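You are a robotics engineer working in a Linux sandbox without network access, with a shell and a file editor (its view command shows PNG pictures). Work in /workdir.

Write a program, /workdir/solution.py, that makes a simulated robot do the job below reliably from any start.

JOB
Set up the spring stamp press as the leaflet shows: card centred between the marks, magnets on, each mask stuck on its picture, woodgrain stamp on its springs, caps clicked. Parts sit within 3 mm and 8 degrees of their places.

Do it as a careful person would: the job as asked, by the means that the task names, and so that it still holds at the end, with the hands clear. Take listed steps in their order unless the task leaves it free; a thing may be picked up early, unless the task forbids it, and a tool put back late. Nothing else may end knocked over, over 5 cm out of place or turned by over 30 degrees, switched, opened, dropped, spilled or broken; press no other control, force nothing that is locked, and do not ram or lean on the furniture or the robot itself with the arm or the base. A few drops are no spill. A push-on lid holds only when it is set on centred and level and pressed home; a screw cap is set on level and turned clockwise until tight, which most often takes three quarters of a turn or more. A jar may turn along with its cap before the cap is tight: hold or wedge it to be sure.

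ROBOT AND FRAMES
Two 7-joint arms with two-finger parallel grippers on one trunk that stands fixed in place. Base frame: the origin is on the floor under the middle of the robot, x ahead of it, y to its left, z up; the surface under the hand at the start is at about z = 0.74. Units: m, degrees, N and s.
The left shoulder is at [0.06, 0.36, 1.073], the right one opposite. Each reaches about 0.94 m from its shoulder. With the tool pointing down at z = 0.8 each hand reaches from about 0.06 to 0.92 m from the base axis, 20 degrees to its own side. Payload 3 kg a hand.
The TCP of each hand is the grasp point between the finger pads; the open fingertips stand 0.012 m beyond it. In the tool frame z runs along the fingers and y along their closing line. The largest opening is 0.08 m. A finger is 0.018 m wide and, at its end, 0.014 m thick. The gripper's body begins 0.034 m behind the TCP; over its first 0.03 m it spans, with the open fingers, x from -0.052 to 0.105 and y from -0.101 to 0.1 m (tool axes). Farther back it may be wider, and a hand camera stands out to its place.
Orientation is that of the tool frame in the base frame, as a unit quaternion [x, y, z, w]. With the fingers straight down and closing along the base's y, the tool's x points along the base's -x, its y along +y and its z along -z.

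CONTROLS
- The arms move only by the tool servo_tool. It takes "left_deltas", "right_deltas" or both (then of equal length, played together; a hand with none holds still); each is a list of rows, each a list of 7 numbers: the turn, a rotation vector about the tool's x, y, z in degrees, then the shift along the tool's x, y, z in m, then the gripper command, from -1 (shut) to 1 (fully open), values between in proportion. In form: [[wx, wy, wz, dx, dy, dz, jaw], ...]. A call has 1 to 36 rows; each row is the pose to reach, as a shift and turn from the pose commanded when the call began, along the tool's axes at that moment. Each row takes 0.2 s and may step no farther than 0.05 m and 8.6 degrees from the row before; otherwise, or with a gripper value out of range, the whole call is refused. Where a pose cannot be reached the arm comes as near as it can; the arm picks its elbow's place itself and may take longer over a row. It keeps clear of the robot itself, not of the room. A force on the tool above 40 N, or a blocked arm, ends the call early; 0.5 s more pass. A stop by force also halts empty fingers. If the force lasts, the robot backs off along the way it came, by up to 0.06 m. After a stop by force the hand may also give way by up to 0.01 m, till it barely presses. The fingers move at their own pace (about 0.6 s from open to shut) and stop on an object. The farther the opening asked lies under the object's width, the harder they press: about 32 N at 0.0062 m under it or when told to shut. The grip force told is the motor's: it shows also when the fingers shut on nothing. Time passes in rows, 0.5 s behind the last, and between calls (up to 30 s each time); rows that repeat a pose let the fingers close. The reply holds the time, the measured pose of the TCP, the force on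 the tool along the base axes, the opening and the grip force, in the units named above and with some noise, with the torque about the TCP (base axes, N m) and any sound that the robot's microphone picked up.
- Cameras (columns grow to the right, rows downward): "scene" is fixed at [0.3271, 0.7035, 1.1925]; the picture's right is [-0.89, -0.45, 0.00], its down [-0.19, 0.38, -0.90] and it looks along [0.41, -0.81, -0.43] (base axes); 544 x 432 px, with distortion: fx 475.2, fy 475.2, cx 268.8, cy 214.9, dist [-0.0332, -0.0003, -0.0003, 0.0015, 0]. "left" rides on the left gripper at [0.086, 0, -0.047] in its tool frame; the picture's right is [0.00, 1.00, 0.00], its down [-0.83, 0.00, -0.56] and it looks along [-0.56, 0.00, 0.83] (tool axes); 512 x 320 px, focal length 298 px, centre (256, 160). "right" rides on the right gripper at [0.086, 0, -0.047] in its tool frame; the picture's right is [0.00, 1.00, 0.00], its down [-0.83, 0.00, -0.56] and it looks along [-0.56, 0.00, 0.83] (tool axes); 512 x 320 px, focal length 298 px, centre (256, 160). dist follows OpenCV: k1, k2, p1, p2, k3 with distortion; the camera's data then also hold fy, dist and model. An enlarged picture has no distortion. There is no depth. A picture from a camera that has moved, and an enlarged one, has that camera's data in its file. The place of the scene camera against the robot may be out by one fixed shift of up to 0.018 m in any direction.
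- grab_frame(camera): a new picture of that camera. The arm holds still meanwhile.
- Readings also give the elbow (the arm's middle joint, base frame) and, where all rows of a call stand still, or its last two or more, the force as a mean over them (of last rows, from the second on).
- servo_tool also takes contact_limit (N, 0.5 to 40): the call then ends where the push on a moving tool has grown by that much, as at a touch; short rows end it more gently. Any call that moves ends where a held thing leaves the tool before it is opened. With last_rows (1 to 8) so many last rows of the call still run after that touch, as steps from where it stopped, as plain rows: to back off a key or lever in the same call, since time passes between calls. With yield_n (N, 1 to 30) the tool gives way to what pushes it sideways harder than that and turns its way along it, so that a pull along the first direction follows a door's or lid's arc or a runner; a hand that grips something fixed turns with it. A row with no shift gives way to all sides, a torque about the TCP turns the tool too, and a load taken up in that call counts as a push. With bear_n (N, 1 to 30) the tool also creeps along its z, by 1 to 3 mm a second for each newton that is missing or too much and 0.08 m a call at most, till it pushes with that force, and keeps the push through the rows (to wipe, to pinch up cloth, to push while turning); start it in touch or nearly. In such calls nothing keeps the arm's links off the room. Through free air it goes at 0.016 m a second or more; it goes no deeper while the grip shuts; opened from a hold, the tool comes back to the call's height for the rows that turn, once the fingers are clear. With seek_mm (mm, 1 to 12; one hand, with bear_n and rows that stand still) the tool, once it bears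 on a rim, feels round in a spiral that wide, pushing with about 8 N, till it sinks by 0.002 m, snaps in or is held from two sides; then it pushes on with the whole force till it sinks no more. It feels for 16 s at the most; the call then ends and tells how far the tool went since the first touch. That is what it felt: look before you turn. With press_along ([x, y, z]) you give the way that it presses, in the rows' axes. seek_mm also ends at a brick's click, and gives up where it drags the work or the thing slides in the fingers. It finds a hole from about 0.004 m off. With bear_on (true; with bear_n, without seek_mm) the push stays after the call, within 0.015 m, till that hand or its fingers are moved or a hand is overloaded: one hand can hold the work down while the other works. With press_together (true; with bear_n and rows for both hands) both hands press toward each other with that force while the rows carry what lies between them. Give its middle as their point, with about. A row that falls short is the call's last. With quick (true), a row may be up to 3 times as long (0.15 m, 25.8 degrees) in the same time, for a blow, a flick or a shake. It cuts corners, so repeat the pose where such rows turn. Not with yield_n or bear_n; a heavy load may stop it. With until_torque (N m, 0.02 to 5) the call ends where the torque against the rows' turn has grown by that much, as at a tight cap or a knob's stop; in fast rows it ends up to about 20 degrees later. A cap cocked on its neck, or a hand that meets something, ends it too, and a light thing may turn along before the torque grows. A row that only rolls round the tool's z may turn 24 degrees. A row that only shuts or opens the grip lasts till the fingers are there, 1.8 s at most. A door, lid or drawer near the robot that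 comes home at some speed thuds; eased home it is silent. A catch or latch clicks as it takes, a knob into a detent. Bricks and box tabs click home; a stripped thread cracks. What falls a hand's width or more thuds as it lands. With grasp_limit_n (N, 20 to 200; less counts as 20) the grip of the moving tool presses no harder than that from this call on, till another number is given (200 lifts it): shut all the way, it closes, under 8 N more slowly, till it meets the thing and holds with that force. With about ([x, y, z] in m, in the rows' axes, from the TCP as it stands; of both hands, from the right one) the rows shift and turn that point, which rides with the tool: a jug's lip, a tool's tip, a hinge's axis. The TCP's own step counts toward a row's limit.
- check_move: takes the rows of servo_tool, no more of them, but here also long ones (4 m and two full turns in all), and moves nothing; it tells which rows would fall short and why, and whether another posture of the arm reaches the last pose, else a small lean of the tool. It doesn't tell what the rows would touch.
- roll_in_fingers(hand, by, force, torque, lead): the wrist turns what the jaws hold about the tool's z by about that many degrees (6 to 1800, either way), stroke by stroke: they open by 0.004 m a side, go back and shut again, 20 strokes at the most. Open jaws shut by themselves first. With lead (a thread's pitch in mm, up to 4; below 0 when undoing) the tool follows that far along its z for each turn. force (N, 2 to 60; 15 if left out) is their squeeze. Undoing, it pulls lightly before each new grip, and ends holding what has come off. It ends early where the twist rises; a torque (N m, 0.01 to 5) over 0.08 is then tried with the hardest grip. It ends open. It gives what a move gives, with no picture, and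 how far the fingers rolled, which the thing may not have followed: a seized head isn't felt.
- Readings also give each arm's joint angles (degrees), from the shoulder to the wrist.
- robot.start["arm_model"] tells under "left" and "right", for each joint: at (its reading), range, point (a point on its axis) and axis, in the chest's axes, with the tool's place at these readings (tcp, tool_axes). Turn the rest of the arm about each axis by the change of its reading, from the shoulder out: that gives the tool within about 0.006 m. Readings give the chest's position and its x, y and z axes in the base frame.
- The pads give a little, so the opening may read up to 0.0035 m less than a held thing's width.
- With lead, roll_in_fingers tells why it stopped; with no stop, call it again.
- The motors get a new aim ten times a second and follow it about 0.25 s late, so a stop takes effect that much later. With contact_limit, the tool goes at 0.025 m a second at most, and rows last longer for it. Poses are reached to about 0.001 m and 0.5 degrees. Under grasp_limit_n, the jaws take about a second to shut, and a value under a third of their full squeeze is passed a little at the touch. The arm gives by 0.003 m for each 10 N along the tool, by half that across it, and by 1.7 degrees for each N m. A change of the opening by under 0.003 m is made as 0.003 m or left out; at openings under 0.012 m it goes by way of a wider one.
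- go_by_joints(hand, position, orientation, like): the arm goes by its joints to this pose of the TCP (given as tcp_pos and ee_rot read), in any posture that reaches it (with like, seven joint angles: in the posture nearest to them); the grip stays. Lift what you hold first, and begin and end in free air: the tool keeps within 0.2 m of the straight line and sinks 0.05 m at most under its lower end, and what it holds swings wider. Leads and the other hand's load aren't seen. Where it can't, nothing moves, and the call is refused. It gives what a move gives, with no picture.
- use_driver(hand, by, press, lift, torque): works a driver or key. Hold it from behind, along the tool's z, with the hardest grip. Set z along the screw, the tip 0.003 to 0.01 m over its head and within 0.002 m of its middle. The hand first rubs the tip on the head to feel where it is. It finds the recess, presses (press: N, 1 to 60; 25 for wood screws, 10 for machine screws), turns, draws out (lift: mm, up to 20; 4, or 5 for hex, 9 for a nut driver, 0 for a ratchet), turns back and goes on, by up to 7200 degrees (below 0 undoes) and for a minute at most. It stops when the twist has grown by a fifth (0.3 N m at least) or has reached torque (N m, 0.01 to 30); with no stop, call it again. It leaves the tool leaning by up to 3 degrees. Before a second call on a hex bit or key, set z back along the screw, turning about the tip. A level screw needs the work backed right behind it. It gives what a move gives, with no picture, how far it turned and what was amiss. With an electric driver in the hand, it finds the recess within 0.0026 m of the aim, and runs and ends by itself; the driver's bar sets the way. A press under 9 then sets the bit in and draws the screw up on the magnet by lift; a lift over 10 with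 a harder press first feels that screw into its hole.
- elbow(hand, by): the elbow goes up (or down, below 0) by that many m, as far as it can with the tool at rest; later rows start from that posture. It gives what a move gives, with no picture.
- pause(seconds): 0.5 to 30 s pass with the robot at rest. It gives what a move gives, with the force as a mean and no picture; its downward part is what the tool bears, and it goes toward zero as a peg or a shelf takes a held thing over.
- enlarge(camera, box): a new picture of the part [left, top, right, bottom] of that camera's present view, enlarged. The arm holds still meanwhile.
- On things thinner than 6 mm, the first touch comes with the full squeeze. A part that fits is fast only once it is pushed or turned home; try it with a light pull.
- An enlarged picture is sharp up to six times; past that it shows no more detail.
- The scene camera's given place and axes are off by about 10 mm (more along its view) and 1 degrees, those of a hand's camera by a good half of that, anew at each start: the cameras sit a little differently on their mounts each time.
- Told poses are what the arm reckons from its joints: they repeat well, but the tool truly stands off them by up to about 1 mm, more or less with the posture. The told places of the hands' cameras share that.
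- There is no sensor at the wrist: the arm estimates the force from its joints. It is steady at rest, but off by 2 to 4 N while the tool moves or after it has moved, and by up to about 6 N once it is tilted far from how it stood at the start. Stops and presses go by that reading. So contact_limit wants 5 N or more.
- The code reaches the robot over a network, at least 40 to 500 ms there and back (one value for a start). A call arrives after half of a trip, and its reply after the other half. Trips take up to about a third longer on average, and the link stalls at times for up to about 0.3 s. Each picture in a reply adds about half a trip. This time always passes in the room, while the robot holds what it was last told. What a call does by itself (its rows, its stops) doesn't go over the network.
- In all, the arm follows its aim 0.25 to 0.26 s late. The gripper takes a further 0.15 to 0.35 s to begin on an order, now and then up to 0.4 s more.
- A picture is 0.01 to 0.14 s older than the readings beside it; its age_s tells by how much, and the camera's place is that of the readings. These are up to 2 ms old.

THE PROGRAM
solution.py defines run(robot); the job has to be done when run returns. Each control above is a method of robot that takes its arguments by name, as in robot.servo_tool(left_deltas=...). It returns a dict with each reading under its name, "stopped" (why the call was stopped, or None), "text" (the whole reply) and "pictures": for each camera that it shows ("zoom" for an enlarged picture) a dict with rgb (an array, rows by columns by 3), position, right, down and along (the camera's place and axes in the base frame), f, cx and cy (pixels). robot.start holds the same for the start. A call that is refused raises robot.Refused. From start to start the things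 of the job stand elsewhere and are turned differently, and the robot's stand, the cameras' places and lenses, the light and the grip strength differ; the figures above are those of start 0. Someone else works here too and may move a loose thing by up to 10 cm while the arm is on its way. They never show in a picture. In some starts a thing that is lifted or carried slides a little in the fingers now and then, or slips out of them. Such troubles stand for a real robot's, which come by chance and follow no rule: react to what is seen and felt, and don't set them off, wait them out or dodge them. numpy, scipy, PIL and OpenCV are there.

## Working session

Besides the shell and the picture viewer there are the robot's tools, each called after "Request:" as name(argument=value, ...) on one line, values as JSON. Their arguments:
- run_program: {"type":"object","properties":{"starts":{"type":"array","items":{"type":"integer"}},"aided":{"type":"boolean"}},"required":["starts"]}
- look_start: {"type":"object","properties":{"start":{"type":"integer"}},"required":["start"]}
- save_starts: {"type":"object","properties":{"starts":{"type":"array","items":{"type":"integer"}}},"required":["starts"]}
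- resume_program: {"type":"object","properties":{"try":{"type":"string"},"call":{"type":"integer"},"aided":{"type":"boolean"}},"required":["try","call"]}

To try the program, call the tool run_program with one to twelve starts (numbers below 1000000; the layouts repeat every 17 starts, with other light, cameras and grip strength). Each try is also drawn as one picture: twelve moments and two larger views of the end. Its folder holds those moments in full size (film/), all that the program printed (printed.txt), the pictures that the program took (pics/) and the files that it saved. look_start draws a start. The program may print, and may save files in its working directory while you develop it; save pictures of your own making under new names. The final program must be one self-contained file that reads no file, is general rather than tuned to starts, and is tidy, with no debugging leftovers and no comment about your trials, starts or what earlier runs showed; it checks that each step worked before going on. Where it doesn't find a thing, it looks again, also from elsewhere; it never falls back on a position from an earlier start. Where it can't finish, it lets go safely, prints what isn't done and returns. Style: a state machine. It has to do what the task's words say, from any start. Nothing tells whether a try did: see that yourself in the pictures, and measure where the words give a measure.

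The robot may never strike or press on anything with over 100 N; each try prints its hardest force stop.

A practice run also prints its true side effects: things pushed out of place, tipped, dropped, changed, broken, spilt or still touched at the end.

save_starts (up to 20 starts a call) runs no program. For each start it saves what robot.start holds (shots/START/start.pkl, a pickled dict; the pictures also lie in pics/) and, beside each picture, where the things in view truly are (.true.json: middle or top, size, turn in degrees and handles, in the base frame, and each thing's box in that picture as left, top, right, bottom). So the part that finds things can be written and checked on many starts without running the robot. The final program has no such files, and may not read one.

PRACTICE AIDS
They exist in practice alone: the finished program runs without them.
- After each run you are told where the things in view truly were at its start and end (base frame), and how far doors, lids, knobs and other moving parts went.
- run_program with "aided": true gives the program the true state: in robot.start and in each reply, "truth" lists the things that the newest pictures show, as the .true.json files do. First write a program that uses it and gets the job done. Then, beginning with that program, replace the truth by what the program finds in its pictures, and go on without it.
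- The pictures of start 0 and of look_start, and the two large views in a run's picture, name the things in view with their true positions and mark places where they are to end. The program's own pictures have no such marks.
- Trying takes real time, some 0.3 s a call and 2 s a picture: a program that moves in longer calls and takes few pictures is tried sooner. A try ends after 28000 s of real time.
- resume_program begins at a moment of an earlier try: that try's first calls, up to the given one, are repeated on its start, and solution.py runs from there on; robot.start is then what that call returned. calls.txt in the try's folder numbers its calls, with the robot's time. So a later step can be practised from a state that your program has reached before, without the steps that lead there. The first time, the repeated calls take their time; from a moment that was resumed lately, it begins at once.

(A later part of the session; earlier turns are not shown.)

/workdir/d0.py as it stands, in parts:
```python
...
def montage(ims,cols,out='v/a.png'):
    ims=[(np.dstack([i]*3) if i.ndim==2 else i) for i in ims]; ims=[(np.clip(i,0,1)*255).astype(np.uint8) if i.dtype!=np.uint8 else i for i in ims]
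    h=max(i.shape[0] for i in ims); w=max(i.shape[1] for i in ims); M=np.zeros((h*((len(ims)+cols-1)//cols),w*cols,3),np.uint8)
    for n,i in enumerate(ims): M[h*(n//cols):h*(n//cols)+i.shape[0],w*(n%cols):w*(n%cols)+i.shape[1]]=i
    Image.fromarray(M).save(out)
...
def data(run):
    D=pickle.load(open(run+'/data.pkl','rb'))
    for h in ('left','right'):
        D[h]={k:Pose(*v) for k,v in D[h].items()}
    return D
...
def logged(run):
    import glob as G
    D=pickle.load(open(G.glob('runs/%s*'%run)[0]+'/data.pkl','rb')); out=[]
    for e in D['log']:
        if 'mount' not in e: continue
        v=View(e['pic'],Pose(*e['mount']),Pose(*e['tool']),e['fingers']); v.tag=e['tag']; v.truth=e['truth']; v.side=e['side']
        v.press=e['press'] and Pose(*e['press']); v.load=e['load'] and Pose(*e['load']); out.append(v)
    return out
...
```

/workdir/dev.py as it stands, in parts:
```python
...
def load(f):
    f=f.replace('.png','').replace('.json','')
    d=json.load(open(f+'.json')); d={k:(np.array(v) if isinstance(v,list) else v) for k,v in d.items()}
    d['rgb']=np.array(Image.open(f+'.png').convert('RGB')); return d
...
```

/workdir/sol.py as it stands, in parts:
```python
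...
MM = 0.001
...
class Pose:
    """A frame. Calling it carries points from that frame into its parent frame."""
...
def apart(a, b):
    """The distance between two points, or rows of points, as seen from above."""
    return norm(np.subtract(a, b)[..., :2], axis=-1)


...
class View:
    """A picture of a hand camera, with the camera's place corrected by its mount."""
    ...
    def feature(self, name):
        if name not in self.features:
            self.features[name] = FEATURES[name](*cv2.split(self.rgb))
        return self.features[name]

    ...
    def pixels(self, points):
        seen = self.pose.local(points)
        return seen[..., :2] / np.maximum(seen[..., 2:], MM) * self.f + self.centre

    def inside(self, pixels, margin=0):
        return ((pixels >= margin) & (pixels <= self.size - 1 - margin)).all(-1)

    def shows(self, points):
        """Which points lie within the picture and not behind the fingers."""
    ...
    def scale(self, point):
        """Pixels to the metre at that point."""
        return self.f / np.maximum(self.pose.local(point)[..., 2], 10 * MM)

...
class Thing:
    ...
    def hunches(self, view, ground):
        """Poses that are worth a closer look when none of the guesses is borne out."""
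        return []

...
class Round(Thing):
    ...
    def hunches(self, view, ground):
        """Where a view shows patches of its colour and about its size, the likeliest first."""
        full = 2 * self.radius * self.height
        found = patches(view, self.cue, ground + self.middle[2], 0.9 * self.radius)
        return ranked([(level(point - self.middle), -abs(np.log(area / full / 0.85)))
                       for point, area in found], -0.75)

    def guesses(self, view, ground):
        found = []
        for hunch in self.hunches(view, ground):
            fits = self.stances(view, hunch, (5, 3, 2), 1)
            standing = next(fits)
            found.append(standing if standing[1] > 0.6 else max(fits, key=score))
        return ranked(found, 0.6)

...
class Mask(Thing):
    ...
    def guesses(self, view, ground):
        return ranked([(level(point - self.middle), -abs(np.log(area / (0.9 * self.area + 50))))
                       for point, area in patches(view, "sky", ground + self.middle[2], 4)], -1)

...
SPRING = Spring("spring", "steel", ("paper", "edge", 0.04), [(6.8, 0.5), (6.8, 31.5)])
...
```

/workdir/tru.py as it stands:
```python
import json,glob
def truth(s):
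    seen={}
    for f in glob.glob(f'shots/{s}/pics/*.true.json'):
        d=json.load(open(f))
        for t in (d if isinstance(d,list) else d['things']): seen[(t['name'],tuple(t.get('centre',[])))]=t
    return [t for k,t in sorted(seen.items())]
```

```bash
cd /workdir; python3 - <<'E'
import glob,re
for d in sorted(glob.glob('runs/046_start*')):
    o='';cur='card'
    for l in open(d+'/log.txt'):
        m=re.search(r'find:(\w+)',l)
        if m: cur=m.group(1)
        m=re.search(r'card \(([-\d.]+) ([-\d.]+) [\d.]+ \| ([-\d.]+).*-> (\w+)',l)
        if m and (cur in('card','beech','birch','maple','small','large')): o+=' %s(%s,%s)%s'%(cur[:2],m.group(1),m.group(2),'!' if m.group(4)=='centre' else '')
    print(d[14:],o)
E
for s in 20 28 33; do grep -A4 "find:.* magnet" runs/046_start$s/log.txt | grep -E "held|check" | cut -c1-150; done; grep -B8 -A6 "passed its limit" runs/046_start28/log.txt | cut -c1-170;  grep -B3 -A8 "did not shut" runs/046_start26/log.txt | cut -c1-170; ls runs/004_start6/pics | head -30
```

```text
0  ca(-1.8,5.9)! ca(-0.1,-0.4)! ca(-2.7,-1.3)! ca(-2.2,-0.6)
10  ca(0.2,6.2)! ca(-1.1,0.2)! ca(-1.2,-0.5)
2  ca(-1.5,5.9)! ca(-2.2,-1.0)! ca(-1.5,0.1)! ca(-0.8,-1.0)
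20  ca(0.7,5.6)! ca(-2.6,-0.2)! ca(-2.1,-0.4)! ca(-2.9,-1.0)! ca(-1.9,-1.0) be(-1.3,-0.6) bi(-0.9,-0.4) ma(0.0,1.7)! ma(-2.3,-0.1) sm(-2.2,0.4) la(-1.8,1.3)! la(0.2,0.6)
22  ca(0.8,6.8)! ca(-1.9,-1.1) be(-1.4,-0.8) bi(-1.1,-0.1) ma(-1.0,0.1) sm(-1.0,0.2)
26  ca(-0.4,7.0)! ca(-0.4,-0.5) be(-0.6,-0.7) bi(-0.5,-0.4)
28  ca(3.3,10.6)! ca(-2.1,1.9)! ca(-0.7,-0.5) be(0.3,0.4) bi(0.4,0.7) ma(0.9,1.1)! ma(0.3,-0.4) sm(0.5,-3.4)! sm(1.1,0.0) la(2.2,-0.2)! la(1.0,0.3)
29  ca(0.6,7.2)! ca(-2.5,-1.2)! ca(-0.2,-1.0) be(0.1,-0.6) bi(0.3,0.0) ma(0.4,0.4) sm(0.9,0.3) la(0.8,0.2)
30  ca(0.3,5.2)! ca(-0.7,0.8)! ca(-0.5,-1.0) be(-0.2,-0.8) bi(-0.4,-0.9) ma(0.8,-0.5) sm(1.5,0.1) la(1.4,-0.2)
32  ca(0.5,6.5)! ca(-2.2,-0.3)! ca(-2.6,-1.1)! ca(-0.3,-0.2) be(0.2,-0.0) bi(0.5,-0.1) ma(1.4,0.3)! ma(-1.5,-0.3) sm(-0.8,0.3) la(0.1,2.0)! la(-1.3,-0.1)
33  ca(0.0,6.1)! ca(-2.2,-0.3)! ca(-2.2,-1.3)! ca(-2.3,-1.0)! ca(-1.8,-1.0) be(-1.2,0.8) bi(-1.0,1.3) ma(-0.7,1.9)! ma(-2.2,-0.7)
7  ca(0.7,4.0)! ca(-0.0,-0.4)! ca(-2.4,-1.0)! ca(-0.8,-0.9)
 246 #133   held (-0.4 -0.2 -0.4 | -0.2 t0.2) err(0.0 -0.0 -3.0 y0.0 t0/0) op 0.0121 conf (-0.2 -0.2 0.0 | 0.1 t0.0) 0.97
 258 #142   check (0.2 -1.1 0.0 | -0.0 t0.0) err(-1.1 -0.2 -0.5 y0.0 t0/0) card (-1.9 -1.0 1.0 | 0.1 t0.0) press (660.2 21.5 754.5 | -95.6 t0.0) -> be
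 277 #153   held (-0.3 -0.4 0.5 | -0.2 t0.1) err(0.2 -0.5 -2.6 y0.0 t0/0) op 0.0121 conf (0.0 -1.0 0.0 | -0.1 t0.0) 0.87
 288 #161   check (-0.6 -0.3 0.0 | 0.0 t0.0) err(0.2 -0.4 -1.5 y0.0 t0/0) card (-2.0 -1.0 1.0 | 0.1 t0.0) press (660.2 21.6 754.5 | -95.6 t0.0) -> beg
 205 #114   held (-0.7 0.1 0.4 | 0.3 t0.2) err(-0.8 -1.2 -0.6 y0.0 t0/1) op 0.0119 conf (-0.5 -0.1 0.0 | 0.1 t0.0) 0.96
 216 #122   check (-1.7 -1.6 0.0 | 0.0 t0.0) err(-1.3 -0.2 -0.2 y0.0 t0/0) card (-1.0 -0.4 1.0 | 0.5 t0.0) press (684.8 -55.4 754.8 | -88.9 t0.0) -> p
 258 #152   held (0.5 0.3 -0.4 | 0.0 t0.2) err(-1.1 -0.2 -1.7 y0.0 t0/0) op 0.0122 conf (-0.2 -0.9 0.0 | -0.1 t0.0) 0.83
 268 #160   check (-0.9 0.7 0.0 | 0.0 t0.0) err(-1.0 -0.4 -1.2 y0.0 t0/0) card (0.1 0.3 1.0 | 0.3 t0.0) press (683.4 -54.4 754.8 | -89.4 t0.0) -> begi
 236 #131   held (-0.5 -0.3 -0.6 | -0.2 t0.2) err(0.0 -0.4 -1.9 y0.0 t0/0) op 0.0122 conf (0.1 0.1 0.0 | 0.1 t0.0) 0.96
 247 #139   check (-1.3 -1.6 0.0 | 0.0 t0.0) err(-0.4 -0.1 -1.4 y0.0 t0/0) card (-2.0 -1.0 1.0 | 0.2 t0.0) press (660.0 43.3 754.6 | -91.9 t0.0) -> pi
 291 #167   held (-0.7 -0.1 -0.3 | 0.1 t0.2) err(-1.2 0.4 -1.3 y0.0 t0/0) op 0.0119 conf (-0.3 0.0 0.0 | -0.0 t0.0) 0.78
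 301 #175   check (0.1 1.1 0.0 | -0.0 t0.0) err(-1.1 0.1 -1.4 y0.0 t0/0) card (-1.7 0.3 1.0 | -0.1 t0.0) press (656.4 42.5 754.6 | -91.0 t0.0) -> begi
  55 #26     STOP stopped in row 10 (right hand): the force on the tool passed its limit at 40 N (the readings are from after the stop); the commanded pose is now the mea
  55 #26     feel short 8.5  [0.3, 0.0, 0.1]
 102 #53     feel short 8.2  [0.6, -2.1, 0.8]
 103 #54 calibrate (685.2 -54.5 755.9 | -89.1 t0.0) (685.0 -55.0 773.0 y-89.0 t0) [np.float64(755.9), np.float64(754.8)]
 103 #54 draw_nearer (685.2 -54.5 755.9 | -89.1 t0.0) (685.0 -55.0 773.0 y-89.0 t0) [np.float64(755.9), np.float64(754.8)]
 108 #58 find:card (562.1 101.8 764.7 | -89.6 t0.0) err(0.1 -0.2 0.2 y0.4 t0/0)
 129 #67   pick (562.3 101.7 764.2 | -89.6 t0.0) err(-19.7 -2.3 -55.3 y-2.6 t0/30) op 0.0 hand yaw -90 tilt 0 
 234 #117     feel short 0.4  [1.3, 1.0, 0.7]
 243 #123   check (-0.2 -0.6 0.0 | -0.0 t0.0) err(-0.2 0.6 0.9 y0.0 t0/0) card (-0.6 -0.4 1.0 | 0.5 t0.0) press (677.9 -115.6 755.9 | -89.0 t0.0) -> begin
 246 #126 find:near magnet (605.0 -363.3 747.0 | 0.0 t0.0) err(0.0 -0.3 -1.0 y0.0 t0/0)
 259 #133 !! pick:near magnet Trouble('the fingers did not shut on the magnet')
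 266 #139   check None None card (-0.7 -0.3 1.0 | 0.5 t0.0) press (677.7 -115.7 755.9 | -89.0 t0.0) -> find
 269 #142 find:near magnet (605.1 -363.0 748.0 | 0.0 t0.0) err(0.1 -0.0 -0.0 y0.0 t0/0)
 281 #148   pick (605.2 -362.9 747.6 | 0.0 t0.0) err(0.2 0.1 -30.4 y0.0 t0/0) op 0.0122 hand yaw 0 tilt -0 
 285 #150   held (-0.1 0.4 -2.1 | -0.3 t0.1) err(0.1 0.1 -1.2 y0.0 t0/0) op 0.0122 conf (0.2 -0.6 0.0 | -0.0 t0.0) 0.82
 289 #153     feel short 0.5  [0.0, -0.3, 1.5]
 297 #159   check (0.0 -0.5 0.0 | 0.0 t0.0) err(0.3 -0.4 -0.1 y0.0 t0/0) card (-0.5 -0.4 1.0 | 0.5 t0.0) press (678.0 -115.5 755.9 | -89.0 t0.0) -> begin
 312 #169 find:beech mask (830.5 105.6 747.6 | -84.3 t0.0) err(-0.5 -0.4 -0.4 y-0.3 t0/0)
 324 #175   pick (831.0 105.6 747.2 | -83.8 t0.0) err(0.0 -0.4 -29.8 y0.2 t0/0) op 0.0116 hand yaw 6 tilt 15 
000_left.json
000_left.png
000_right.json
000_right.png
000_scene.json
000_scene.png
002_zoom.json
002_zoom.png
003_zoom.json
003_zoom.png
004_zoom.json
004_zoom.png
005_zoom.json
005_zoom.png
006_zoom.json
006_zoom.png
007_zoom.json
007_zoom.png
008_zoom.json
008_zoom.png
009_zoom.json
009_zoom.png
010_zoom.json
010_zoom.png
011_zoom.json
011_zoom.png
```

```bash
cd /workdir; cat > t56.py <<'E'
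from d0 import *
ims=[];C=[]
for run in ('046_start29','046_start0','046_start2/','046_start10'):
    L=logged(run.rstrip('/')+'' if not run.endswith('/') else '046_start[2]') if False else None
    D=pickle.load(open('runs/%s/data.pkl'%run.rstrip('/'),'rb'))
    n=0
    for e in D['log']:
        if 'mount' not in e or 'spring' not in e['tag'] or not e['truth']: continue
        v=View(e['pic'],Pose(*e['mount']),Pose(*e['tool']),e['fingers'])
        for t in e['truth']:
            if 'coil' in t['name'] and t.get('tilt',0)>45 and v.shows(np.array(t['centre'])) and v.inside(v.pixels(np.array(t['centre'])),15):
                C.append((run,e,t)); n+=1
    print(run,n)
pickle.dump(C,open('lying.pkl','wb'))
for k,(run,e,t) in enumerate(C):
    v=View(e['pic'],Pose(*e['mount']),Pose(*e['tool']),e['fingers']); c=np.array(t['centre'])
    H=SPRING.hunches(v,.744); G=SPRING.guesses(v,.748) if v.f<400 else []
    print(k,run,e['tag'][:8],c,'f%.0f sc%.1f'%(v.f,v.scale(c)*MM),'hunch',[i for i,h in enumerate(H) if norm(v.pixels(h(SPRING.middle))-v.pixels(c))/v.scale(c)<.02],len(H),'guess',[i for i,h in enumerate(G) if apart(h(SPRING.middle),c)<.02],len(G))
    p=v.pixels(c); r=int(v.scale(c)*.03); crop=lambda a:cv2.resize(cv2.getRectSubPix(a.astype(np.float32),(2*r,2*r),tuple(map(float,p))),(120,120),interpolation=cv2.INTER_CUBIC)
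    ims.append(np.vstack([crop(v.rgb),np.dstack([crop(v.feature('steel'))]*3)]))
montage(ims[:48],12)
E
python3 t56.py | cut -c1-130 | head -70
```

```text
046_start29 11
046_start0 43
046_start2/ 29
046_start10 23
0 046_start29 find:far [ 0.579 -0.191  0.751] f298 sc1.2 hunch [0] 3 guess [] 1
1 046_start29 find:far [ 0.579 -0.191  0.751] f1131 sc4.4 hunch [0] 1 guess [] 0
2 046_start29 pick:far [ 0.579 -0.191  0.751] f572 sc4.3 hunch [1] 2 guess [] 0
3 046_start29 find:far [ 0.579 -0.191  0.751] f298 sc1.2 hunch [0] 4 guess [] 1
4 046_start29 find:nea [ 0.579 -0.191  0.751] f298 sc1.4 hunch [1] 2 guess [] 1
5 046_start29 find:nea [ 0.579 -0.191  0.751] f963 sc4.4 hunch [0] 1 guess [] 0
6 046_start29 stand_up [ 0.579 -0.191  0.751] f961 sc4.5 hunch [0] 1 guess [] 0
7 046_start29 stand_up [ 0.579 -0.191  0.751] f605 sc4.7 hunch [1] 2 guess [] 0
8 046_start29 find:nea [ 0.429 -0.029  0.747] f298 sc1.2 hunch [3] 5 guess [] 1
9 046_start29 find:nea [ 0.429 -0.029  0.747] f298 sc1.3 hunch [1] 3 guess [] 1
10 046_start29 find:nea [ 0.429 -0.029  0.747] f992 sc4.3 hunch [0] 1 guess [] 0
11 046_start0 check_ca [0.731 0.034 0.747] f298 sc1.1 hunch [2] 3 guess [] 1
12 046_start0 find:far [0.731 0.034 0.747] f298 sc1.2 hunch [1] 6 guess [] 1
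13 046_start0 find:far [0.731 0.034 0.747] f1066 sc4.3 hunch [0] 1 guess [] 0
14 046_start0 carry:fa [0.731 0.034 0.747] f298 sc1.6 hunch [0] 2 guess [] 1
15 046_start0 check_ca [0.731 0.034 0.747] f298 sc1.1 hunch [1] 5 guess [] 1
16 046_start0 find:nea [0.731 0.034 0.747] f298 sc1.1 hunch [1] 6 guess [] 2
17 046_start0 find:nea [0.731 0.034 0.747] f1204 sc4.3 hunch [1] 2 guess [] 0
18 046_start0 find:nea [0.731 0.034 0.747] f298 sc1.1 hunch [0] 2 guess [] 1
19 046_start0 find:nea [0.731 0.034 0.747] f1170 sc4.3 hunch [0] 1 guess [] 0
20 046_start0 find:nea [0.731 0.034 0.747] f298 sc1.2 hunch [0] 4 guess [] 0
21 046_start0 find:nea [0.731 0.034 0.747] f1050 sc4.3 hunch [0] 1 guess [] 0
22 046_start0 find:nea [0.731 0.034 0.747] f298 sc1.1 hunch [2] 6 guess [] 2
23 046_start0 find:nea [0.731 0.034 0.747] f1212 sc4.3 hunch [0] 1 guess [] 0
24 046_start0 find:nea [0.731 0.034 0.747] f298 sc1.2 hunch [0] 5 guess [] 2
25 046_start0 find:nea [0.731 0.034 0.747] f1068 sc4.3 hunch [0] 2 guess [] 0
26 046_start0 find:nea [0.731 0.034 0.747] f298 sc1.2 hunch [1] 5 guess [] 1
27 046_start0 find:nea [0.731 0.034 0.747] f1055 sc4.3 hunch [0] 1 guess [] 0
28 046_start0 find:nea [0.731 0.034 0.747] f298 sc1.1 hunch [0] 3 guess [] 2
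29 046_start0 find:nea [0.731 0.034 0.747] f1157 sc4.3 hunch [0] 1 guess [] 0
30 046_start0 find:nea [0.731 0.034 0.747] f298 sc1.3 hunch [0] 6 guess [] 0
31 046_start0 find:nea [0.731 0.034 0.747] f963 sc4.3 hunch [0] 1 guess [] 0
32 046_start0 find:nea [0.731 0.034 0.747] f298 sc1.1 hunch [1] 3 guess [1] 2
33 046_start0 find:nea [0.731 0.034 0.747] f1139 sc4.4 hunch [0] 1 guess [] 0
34 046_start0 find:nea [0.731 0.034 0.747] f1113 sc4.3 hunch [0] 1 guess [] 0
35 046_start0 check_ca [0.731 0.034 0.747] f298 sc1.1 hunch [2] 5 guess [] 3
36 046_start0 find:nea [0.731 0.034 0.747] f298 sc1.2 hunch [0] 5 guess [] 1
37 046_start0 find:nea [0.731 0.034 0.747] f1098 sc4.3 hunch [0] 1 guess [] 0
38 046_start0 find:nea [0.731 0.034 0.747] f298 sc1.3 hunch [1] 5 guess [] 2
39 046_start0 find:nea [0.731 0.034 0.747] f1030 sc4.3 hunch [0] 1 guess [] 0
40 046_start0 find:nea [0.731 0.034 0.747] f298 sc1.3 hunch [0] 5 guess [] 0
41 046_start0 find:nea [0.731 0.034 0.747] f988 sc4.3 hunch [0] 1 guess [] 0
42 046_start0 check_ca [0.731 0.034 0.747] f298 sc1.1 hunch [1] 4 guess [] 1
43 046_start0 find:nea [0.731 0.034 0.747] f298 sc1.2 hunch [2] 6 guess [] 1
44 046_start0 find:nea [0.731 0.034 0.747] f1110 sc4.3 hunch [0] 1 guess [] 0
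45 046_start0 find:nea [0.731 0.034 0.747] f1184 sc4.3 hunch [0] 1 guess [] 0
46 046_start0 find:nea [0.731 0.034 0.747] f298 sc1.3 hunch [0] 2 guess [] 0
47 046_start0 find:nea [0.731 0.034 0.747] f975 sc4.3 hunch [0] 1 guess [] 0
48 046_start0 find:nea [0.731 0.034 0.747] f298 sc1.1 hunch [1] 2 guess [] 1
49 046_start0 find:nea [0.731 0.034 0.747] f1204 sc4.3 hunch [0] 1 guess [] 0
50 046_start0 find:nea [0.731 0.034 0.747] f298 sc1.1 hunch [0] 2 guess [] 1
51 046_start0 find:nea [0.731 0.034 0.747] f1131 sc4.3 hunch [0] 1 guess [] 0
52 046_start0 find:nea [0.731 0.034 0.747] f298 sc0.9 hunch [] 2 guess [] 1
53 046_start0 check_ca [0.731 0.034 0.747] f298 sc1.1 hunch [1] 5 guess [] 3
54 046_start2/ check_ca [ 0.718 -0.108  0.747] f298 sc1.3 hunch [0] 6 guess [] 0
55 046_start2/ find:far [ 0.718 -0.108  0.747] f298 sc1.0 hunch [0] 3 guess [] 1
56 046_start2/ check_ca [ 0.718 -0.108  0.747] f298 sc1.3 hunch [0] 6 guess [] 2
57 046_start2/ find:nea [ 0.718 -0.108  0.747] f298 sc1.1 hunch [1] 2 guess [] 1
58 046_start2/ find:nea [ 0.718 -0.108  0.747] f1123 sc4.3 hunch [0] 1 guess [] 0
59 046_start2/ find:nea [ 0.718 -0.108  0.747] f298 sc1.5 hunch [0] 3 guess [] 0
60 046_start2/ find:nea [ 0.718 -0.108  0.747] f851 sc4.3 hunch [0] 1 guess [] 0
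61 046_start2/ find:nea [ 0.718 -0.108  0.747] f298 sc1.3 hunch [1] 6 guess [] 0
62 046_start2/ find:nea [ 0.718 -0.108  0.747] f1012 sc4.3 hunch [0] 1 guess [] 0
63 046_start2/ find:nea [ 0.718 -0.108  0.747] f298 sc1.1 hunch [0] 3 guess [0] 2
64 046_start2/ find:nea [ 0.718 -0.108  0.747] f1213 sc4.4 hunch [0] 1 guess [] 0
65 046_start2/ find:nea [ 0.718 -0.108  0.747] f1188 sc4.3 hunch [0] 1 guess [] 0
```

View /workdir/v/a.png

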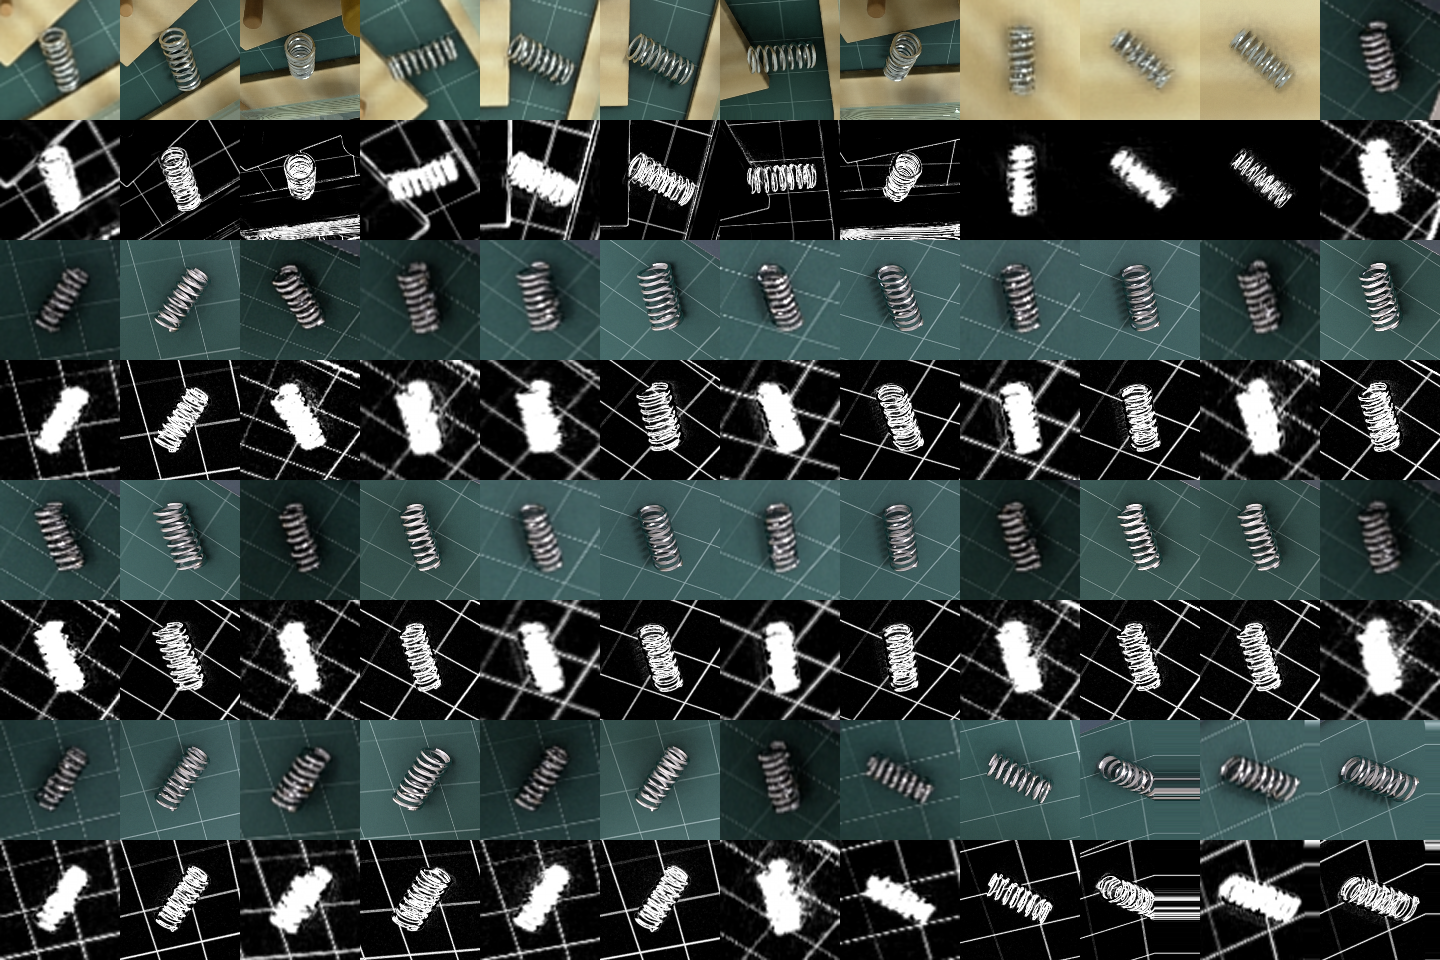

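```bash
cd /workdir && wc -l src/*.py && cat src/40_things.py
```

```text
   23 src/10_head.py
  102 src/20_geometry.py
  274 src/30_seeing.py
  360 src/40_things.py
   60 src/50_calibration.py
   99 src/55_bench.py
  323 src/60_arm.py
  455 src/70_steps.py
  325 src/80_job.py
 2021 total
# ---------------------------------------------------------------- the things of the kit

TABLE_ROUGHLY = 0.74
PLATEN_HEIGHT = 16 * MM     # above the table
POST_TIP = 49.5 * MM        # above the platen
RULER = box((-82.6, -70.4), (-82, 82), (-4, 4.2))
CORNER_MARKS = [mm((55 * x, 57 * y, 0), (55 * x, 71 * y, 0), (41 * x, 71 * y, 0))
                for x in (-1, 1) for y in (-1, 1)]
CROSS_LINES = [mm((0, -80, 0), (0, 80, 0)), mm((-68, 0, 0), (68, 0, 0))]
PRESS_BULK = np.concatenate([wall(ring(4, 49.5, (0, y), 8), 50) for y in (-100, 100)]
                            + [wall(rectangle(6, 82, 4.2, (-76.5, 0)), 4),
                               wall(rectangle(85, 118, -6), 8)])


def ruler_outline(view, pose, length):
    """All of it but its foot on the side of the platen, which hides it."""
    rim = silhouette(view, pose, RULER, length)
    return rim[(rim[..., 2].min(1) > 0) | (rim[..., 0].mean(1) < -76 * MM)], "gold"


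def bare_press_model(view, pose):
    marks = np.concatenate([pieces(mark, 3.5 * MM) for mark in CORNER_MARKS])
    marks = marks[norm(abs(marks.mean(1)) - mm(55, 71, 0), axis=1) > 3 * MM]
    cross = np.concatenate([pieces(line, 14 * MM) for line in CROSS_LINES])
    return [(marks, "white", "line", 0.04), (cross, "white", "line", 0.015),
            ruler_outline(view, pose, 12 * MM)]


def covered_press_model(view, pose):
    """What a card leaves to be seen of the press: the ruler and the ends of the cross lines."""
    cross = np.concatenate([pieces(line, 3 * MM) for line in CROSS_LINES])
    cross = cross[(abs(cross.mean(1)) > mm(57, 73, 1)).any(1)]
    return [(cross, "white", "line", 0.015), ruler_outline(view, pose, 5 * MM)]


def guess_press(view, near, half, yaws):
    step, size = 2 * MM, 120 * MM
    ruler = contrast(drawn([RULER[[0, 2, 6, 4]]], size, step), 3)
    lines = contrast(drawn(CORNER_MARKS + CROSS_LINES, size, step, False), 4)
    return scan(view, near, half, step, yaws, yellow=spinning(ruler), lines=spinning(lines))[0]


def fit_bare_press(view, guess):
    """The press's pose in a view whose camera need not be calibrated yet, or None."""
    pose, _ = fit([view], bare_press_model, guess, "xyzZ", (8, 5))
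    pose, share = fit([view], bare_press_model, pose, "xyzXYZ", (3, 2))
    return pose if share > 0.7 else None


def hidden(view, pose, outline, solid, margin):
    """Which pieces of an outline a view shows within the outline of a solid."""
    hull = cv2.convexHull(view.pixels(pose(solid)).astype(np.float32))
    least = -margin * view.scale(pose.p)
    return np.array([max(cv2.pointPolygonTest(hull, tuple(end), True) for end in ends) > least
                     for ends in view.pixels(pose(outline))])


class Thing:
    """A part of the kit.

    `span` is how much a close picture of it takes in, `sure` the share of its edges that make
    a finding, and `blur` how far (mm) they may seem to lie from their places.
    """

    span, sure, blur = 70 * MM, 0.7, 0.7
    symmetries = [Pose()]

    def hunches(self, view, ground):
        """Poses that are worth a closer look when none of the guesses is borne out."""
        return []

    def held_model(self, view, pose):
        """The edges that tell how it sits between the fingers."""
        return self.model(view, pose)

    def is_shown(self, view, pose):
        return view.shows(pose(np.array(list(itertools.product(*self.bounds.T))))).sum() >= 6


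class Round(Thing):
    """A small round part; its origin is the middle of its foot."""

    symmetries = [level((0, 0, 0), yaw) for yaw in range(0, 360, 15)]

    def __init__(self, name, cue, edges, profile):
        self.name, self.cue, self.edges = name, cue, edges
        self.solid = lathe(*profile)
        self.radius, self.height = np.max(profile, axis=0)
        self.middle = mm(0, 0, self.height / 2)
        self.bulk = wall(ring(self.radius, self.height, count=12), self.height)
        self.bounds = mm((-10, -10, 0), (10, 10, self.height))

    def model(self, view, pose):
        return [(silhouette(view, pose, self.solid, 4 * MM), *self.edges)]

    def is_lying(self, pose):
        return 45 < pose.tilt < 135

    def ground(self, pose):
        """The height of what it rests on in that pose."""
        return pose(self.middle)[2] - (self.radius * MM if self.is_lying(pose) else self.middle[2])

    def stances(self, view, guess, reaches, within):
        """Fits of it where a view shows a guess: standing, and lying every way round."""
        pixel, ground = view.pixels(guess(self.middle)), self.ground(guess)
        centred = Pose(-self.middle)
        standing = level(view.at_height(pixel, ground + self.middle[2])) * centred
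        yield fit([view], self.model, standing, "xy", reaches, within)
        middle = view.at_height(pixel, ground + self.radius * MM)
        for yaw in range(0, 360, 45):
            lying = Pose(middle, turn(z=yaw) @ turn(y=90)) * centred
            pose, share = fit([view], self.model, lying, "yzX", (6, *reaches), within)
            yield pose, share - 0.05

    def hunches(self, view, ground):
        """Where a view shows patches of its colour and about its size, the likeliest first."""
        full = 2 * self.radius * self.height
        found = patches(view, self.cue, ground + self.middle[2], 0.9 * self.radius)
        return ranked([(level(point - self.middle), -abs(np.log(area / full / 0.85)))
                       for point, area in found], -0.75)

    def guesses(self, view, ground):
        found = []
        for hunch in self.hunches(view, ground):
            fits = self.stances(view, hunch, (5, 3, 2), 1)
            standing = next(fits)
            found.append(standing if standing[1] > 0.6 else max(fits, key=score))
        return ranked(found, 0.6)

    def settle(self, view, guess):
        best = sorted(self.stances(view, guess, (5, 3), 0.7), key=score)[-3:]
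        return max((self.refine([view], pose) for pose, _ in best),
                   key=lambda result: result[1] - 0.1 * is_fallen(result[0]))

    def refine(self, views, pose):
        """The height of a lying part can be told only from two sides."""
        free = "xyz" if not self.is_lying(pose) else "xyzX" if len(views) > 1 else "yzX"
        return fit(views, self.model, pose, free, (3, 2, 1.5))

    def verify(self, view, target):
        return fit([view], self.model, target, "xy", (4, 3, 2, 1.5))


class Spring(Round):
    sure = 0.6

    def held_model(self, view, pose):
        """Too little of it shows between the fingers; its post will centre it."""
        return []

    def verify(self, view, target):
        """Its coils must show to both sides of the post, in the lower half and in the upper."""
        facing = level(target.p, heading(view.pose.p - target.p))
        flanks = [box([0], side * np.linspace(4.8, 6.3, 4), np.arange(foot, foot + 13, 0.5))
                  for side in (-1, 1) for foot in (2, 17)]
        return target, ramp(view.plan(self.cue, facing, np.array(flanks)).mean(1).min(), 0, 0.3)


class Magnet(Round):
    """The foot of its knob is of no use for measuring: it is mirrored in the disc below."""

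    DISC = pieces(ring(9.2, 5), 3 * MM)

    def model(self, view, pose):
        knob = silhouette(view, pose, self.solid, 3 * MM)
        disc = self.DISC[~hidden(view, pose, self.DISC, self.solid, MM)]
        return [(knob[knob[..., 2].min(1) > 7 * MM], *self.edges), (disc, "colour", "change")]

    def held_model(self, view, pose):
        """The near rim of the disc, where the red of the knob's mirror image ends."""
        facing = level((0, 0, 0), heading(pose.local(view.pose.p)))
        return [(facing(pieces(ring(9, 5)[[2, 1, 0, -2, -3]], 0.7 * MM)), *self.edges)]


class Cap(Round):
    FLIP = Pose(mm(0, 0, 18), turn(y=180))

    def settle(self, view, guess):
        """Also tells its ends apart: the foot is the one with the bore."""
        pose, share = super().settle(view, guess)
        facing = pose if pose.local(view.pose.p)[2] > self.middle[2] else pose * self.FLIP
        bore, face = (view.plan("dark", facing, ring(radius, 18)[:, None]).mean()
                      for radius in (2.5, 6))
        return facing * self.FLIP if bore - face > 0.15 else facing, share

    def verify(self, view, target):
        return fit([view], self.model, target, "xyz", (4, 3, 2, 1.5))


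class Mask(Thing):
    """A blue sheet with an upright tab at its origin; its shape is in tenths of a millimetre."""

    sure = 0.65
    middle = mm(0, 0, 3)
    TAB = box((-6, 6), (-0.8, 0.8), (0, 16.4))
    bulk = wall(rectangle(6, 0.8, 16.4), 16)
    bounds = mm((-24, -20, -0.5), (24, 20, 16.4))

    def __init__(self, name, place, vein, outline):
        self.name, self.place = name, mm(*place, 0)
        self.vein, self.outline = (np.c_[np.reshape(points, (-1, 2)), np.zeros(len(points) // 2)]
                                   * 0.1 * MM for points in (vein, outline + outline[:2]))
        self.area = cv2.contourArea((self.outline[:, :2] / MM).astype(np.float32))

    def model(self, view, pose):
        rim, vein = pieces(self.outline[::-1], 2 * MM), pieces(self.vein, 2 * MM)
        rim, vein = (part[~hidden(view, pose, part, self.TAB, 0.5 * MM)] for part in (rim, vein))
        return [(rim, "blue", "edge", 0.03), (vein, "dark", "line", 0.04),
                (silhouette(view, pose, self.TAB, 3 * MM), "colour", "change", 0.03)]

    def guesses(self, view, ground):
        return ranked([(level(point - self.middle), -abs(np.log(area / (0.9 * self.area + 50))))
                       for point, area in patches(view, "sky", ground + self.middle[2], 4)], -1)

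    def settle(self, view, guess):
        views, step = [view], 0.5 * MM

        def kernel(yaw):
            spin = level((0, 0, 0), yaw)
            tab = view.pixels(guess(spin(self.TAB))).astype(np.float32)
            tab = guess.local(view.at_height(cv2.convexHull(tab)[:, 0], guess.p[2]))
            return contrast(drawn([spin(self.outline), tab], 30 * MM, step), 5)

        tries = unlike(scan(view, guess, 38 * MM, step, range(0, 360, 6), blue=kernel), 5)
        tries += [tries[0] * level((0, 0, 0), 180)]
        results = [fit(views, self.model, fit(views, self.model, pose, "xyzZ", (2.5, 1.5))[0],
                       "xyzZ", (0.8,), 0.3) for pose in tries]
        pose, share = max(results, key=score)
        return level(view.at_height(view.pixels(pose.p), max(pose.p[2], guess.p[2])), pose.yaw), share

    def refine(self, views, pose):
        return fit(views, self.model, pose, "xyzZ", (2.5, 1.5, 0.8))

    def verify(self, view, target):
        """The picture on the card has the same outline, so the blue within it must show too."""
        guess, _ = self.settle(view, target)
        guess = level(view.at_height(view.pixels(guess.p), target.p[2]), guess.yaw)
        pose, share = max((fit([view], self.model, start, "xyZ", (1.5, 1)) for start in (target, guess)),
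                          key=score)
        inner = np.r_[0.55 * self.outline, 0.8 * self.outline]
        return pose, min(share, view.plan("azure", pose, inner[:, None]).mean())


class Card(Thing):
    """The card; its origin is the middle of its printed face."""

    name = "card"
    span, blur = 0.3, 1.3
    middle = mm(0, 0, 0)
    OUTLINE = rectangle(54, 70)
    bulk = wall(OUTLINE, 1)
    bounds = mm((-54, -70, -1), (54, 70, 0))

    def model(self, view, pose):
        """Being so bright, it looks a little larger than it is."""
        rim = pieces(rectangle(54.35, 70.35), 7 * MM)
        return [(rim[norm(abs(rim.mean(1)) - mm(54, 70, 0), axis=1) > 17 * MM], "white", "edge")]

    def guesses(self, view, ground):
        step = 3 * MM
        kernel = contrast(drawn([self.OUTLINE], 105 * MM, step), 4)
        near = level(view.at_height(view.centre, ground + 12 * MM))
        found = scan(view, near, 0.3, step, range(0, 180, 4), paper=spinning(kernel))[0]
        return ranked([self.settle(view, found)], 0.5)

    def settle(self, view, guess):
        pose, _ = fit([view], self.model, guess, "xyzZ", (12, 8, 5))
        pose, share = fit([view], self.model, pose, "xyzZ", (2, 1.5))
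        ink = np.concatenate([pieces(mask.outline + mask.place, MM)[:, 0] for mask in MASKS])
        ways = [pose, pose * level((0, 0, 0), 180)]
        darkness = [view.plan("dark", way, ink[:, None]).mean() for way in ways]
        return ways[np.argmax(darkness)], share

    def refine(self, views, pose):
        return fit(views, self.model, pose, "xyzZ", (4, 2, 1.5), self.blur)

    def verify(self, view, target):
        kernel = contrast(drawn([self.OUTLINE], 104 * MM, 2 * MM), 4)
        guess = scan(view, target, 0.14, 2 * MM, range(-30, 31, 3), paper=spinning(kernel))[0]
        return max((fit([view], self.model, pose, "xyZ", (4, 2, 1.5), self.blur)
                    for pose in (target, guess)), key=score)


class Bar(Thing):
    """The clear stamp bar; its origin is the middle of its plate's underside."""

    name = "stamp bar"
    span, sure = 0.3, 0.55
    symmetries = [Pose(), level((0, 0, 0), 180)]
    middle = mm(0, 0, 22)
    PLATE = box((-25.8, 25.8), (-114, 114), (0, 8))
    KNOB = lathe((10.8, 8), (14.8, 17.5), (14.8, 32.3), (13.1, 34.1))
    bulk = np.r_[wall(rectangle(26, 114, 8), 12), wall(ring(15, 34.5), 26)]
    bounds = mm((-26, -114, -3.5), (26, 114, 8))

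    def knob_model(self, view, pose):
        return [(silhouette(view, pose, self.KNOB, 4 * MM), "dark", "edge", 0.15)]

    def plate_model(self, view, pose):
        rim = silhouette(view, pose, self.PLATE, 8 * MM)
        return [(rim[~hidden(view, pose, rim, self.KNOB, MM)], "pale", "edge", 0.02)]

    def model(self, view, pose):
        return self.knob_model(view, pose) + self.plate_model(view, pose)

    def guesses(self, view, ground):
        found = [fit([view], self.knob_model, level(point - self.middle), "xy", (6, 3), 1.5)
                 for point, area in patches(view, "black", ground + self.middle[2], 14)
                 if 400 < area < 1900]
        return ranked([self.settle(view, knob) for knob in ranked(found, 0.6)], 0.45)

    def settle(self, view, guess):
        step = 2 * MM
        kernel = spinning(contrast(drawn([rectangle(26, 114)], 130 * MM, step), 4))
        plan = view.plan("pale", guess, square(130 * MM, step) + UP * 4 * MM)
        ways = [(guess * level((0, 0, 0), yaw), (plan * kernel(yaw)).sum())
                for yaw in range(0, 180, 3)]
        results = []
        for way in unlike(ranked(ways, -np.inf), 4, 180):
            pose, _ = fit([view], self.model, way, "xyzZ", (12, 8))
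            pose, share = fit([view], self.model, pose, "xyzXYZ", (8, 5, 3, 2), 0.7)
            results.append((pose, min(share, 0.1 + support(view, self.plate_model, pose))))
        return max(results, key=score)

    def refine(self, views, pose):
        return fit(views, self.model, pose, "xyzXYZ", (4, 3, 2), 0.7)

    def verify(self, view, target):
        return fit([view], self.model, target, "xyzXZ", (4, 3, 2), 0.7, damping=0.5)


CARD, BAR = Card(), Bar()
MAGNET = Magnet("magnet", "scarlet", ("red", "edge", 0.08), [(6.5, 4), (6.5, 18.8), (5.5, 20)])
SPRING = Spring("spring", "steel", ("paper", "edge", 0.04), [(6.8, 0.5), (6.8, 31.5)])
CAP = Cap("cap", "yellow", ("ochre", "edge", 0.08), [(9, 0), (9, 16.8), (8, 18)])
MASKS = [
    Mask("beech mask", (29, -14), [150, 174, 40, 60, -78, -74],
         [162, 186, 22, 172, -19, 164, -71, 142, -120, 100, -148, 52, -160, 22, -168, -12, -175,
          -92, -174, -184, -101, -167, -1, -157, 44, -146, 71, -132, 94, -117, 130, -80, 162, -22,
          170, -2, 176, 34, 176, 92]),
    Mask("birch mask", (-29, 4), [-155, -65, -85, -43, -35, 0],
         [-100, 156, -134, 110, -154, 70, -162, 32, -164, -66, -146, -86, -56, -152, -14, -168, 28,
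          -166, -10, -126, 50, -122, 84, -106, 76, -88, 46, -64, 102, -58, 128, -44, 94, -20, 86,
          -8, 122, 2, 140, 18, 124, 40, 146, 54, 140, 74, 166, 90, 138, 104, 104, 98, 92, 120, 68,
          114, 60, 162, 40, 134, 18, 120, 6, 170, -38, 120, -68, 72, -80, 126]),
    Mask("maple mask", (17, 40), [-48, -143, -23, -70, 43, 60, 100, 157],
         [122, 198, 82, 186, 52, 168, 12, 172, -8, 150, -28, 94, -34, 96, -42, 130, -54, 140, -72,
          144, -104, 176, -142, 122, -168, 114, -168, 82, -152, 32, -158, 28, -214, 40, -234, 36,
          -200, -34, -202, -58, -180, -82, -164, -92, -178, -110, -172, -118, -122, -136, -46,
          -144, -8, -186, 10, -196, 24, -194, 36, -182, 62, -196, 86, -200, 112, -186, 138, -182,
          158, -168, 168, -154, 136, -120, 166, -114, 204, -94, 202, -74, 234, -22, 182, 8, 124,
          10, 150, 26, 170, 52, 174, 80, 162, 92, 132, 108, 138, 140, 126, 166]),
    Mask("small acorn mask", (-38, -53), [-45, 27, -20, 37, 5, 41, 30, 37, 48, 28],
         [10, 94, 0, 83, -25, 72, -48, 54, -55, 44, -56, 24, -42, -30, -26, -68, -4, -89, 16, -95,
          24, -92, 39, -79, 48, -61, 56, -14, 56, 10, 52, 41, 44, 60]),
    Mask("large acorn mask", (-5, -40), [-58, 58, -35, 65, 5, 53, 45, 13, 74, -56],
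         [92, 106, 74, 111, 60, 101, 48, 98, 6, 98, -22, 93, -42, 86, -60, 71, -66, 54, -90, 29,
          -112, -16, -114, -47, -112, -68, -96, -92, -70, -105, -42, -111, 5, -105, 50, -87, 92,
          -55, 110, -36, 116, -16, 112, 22, 92, 68]),
]
```

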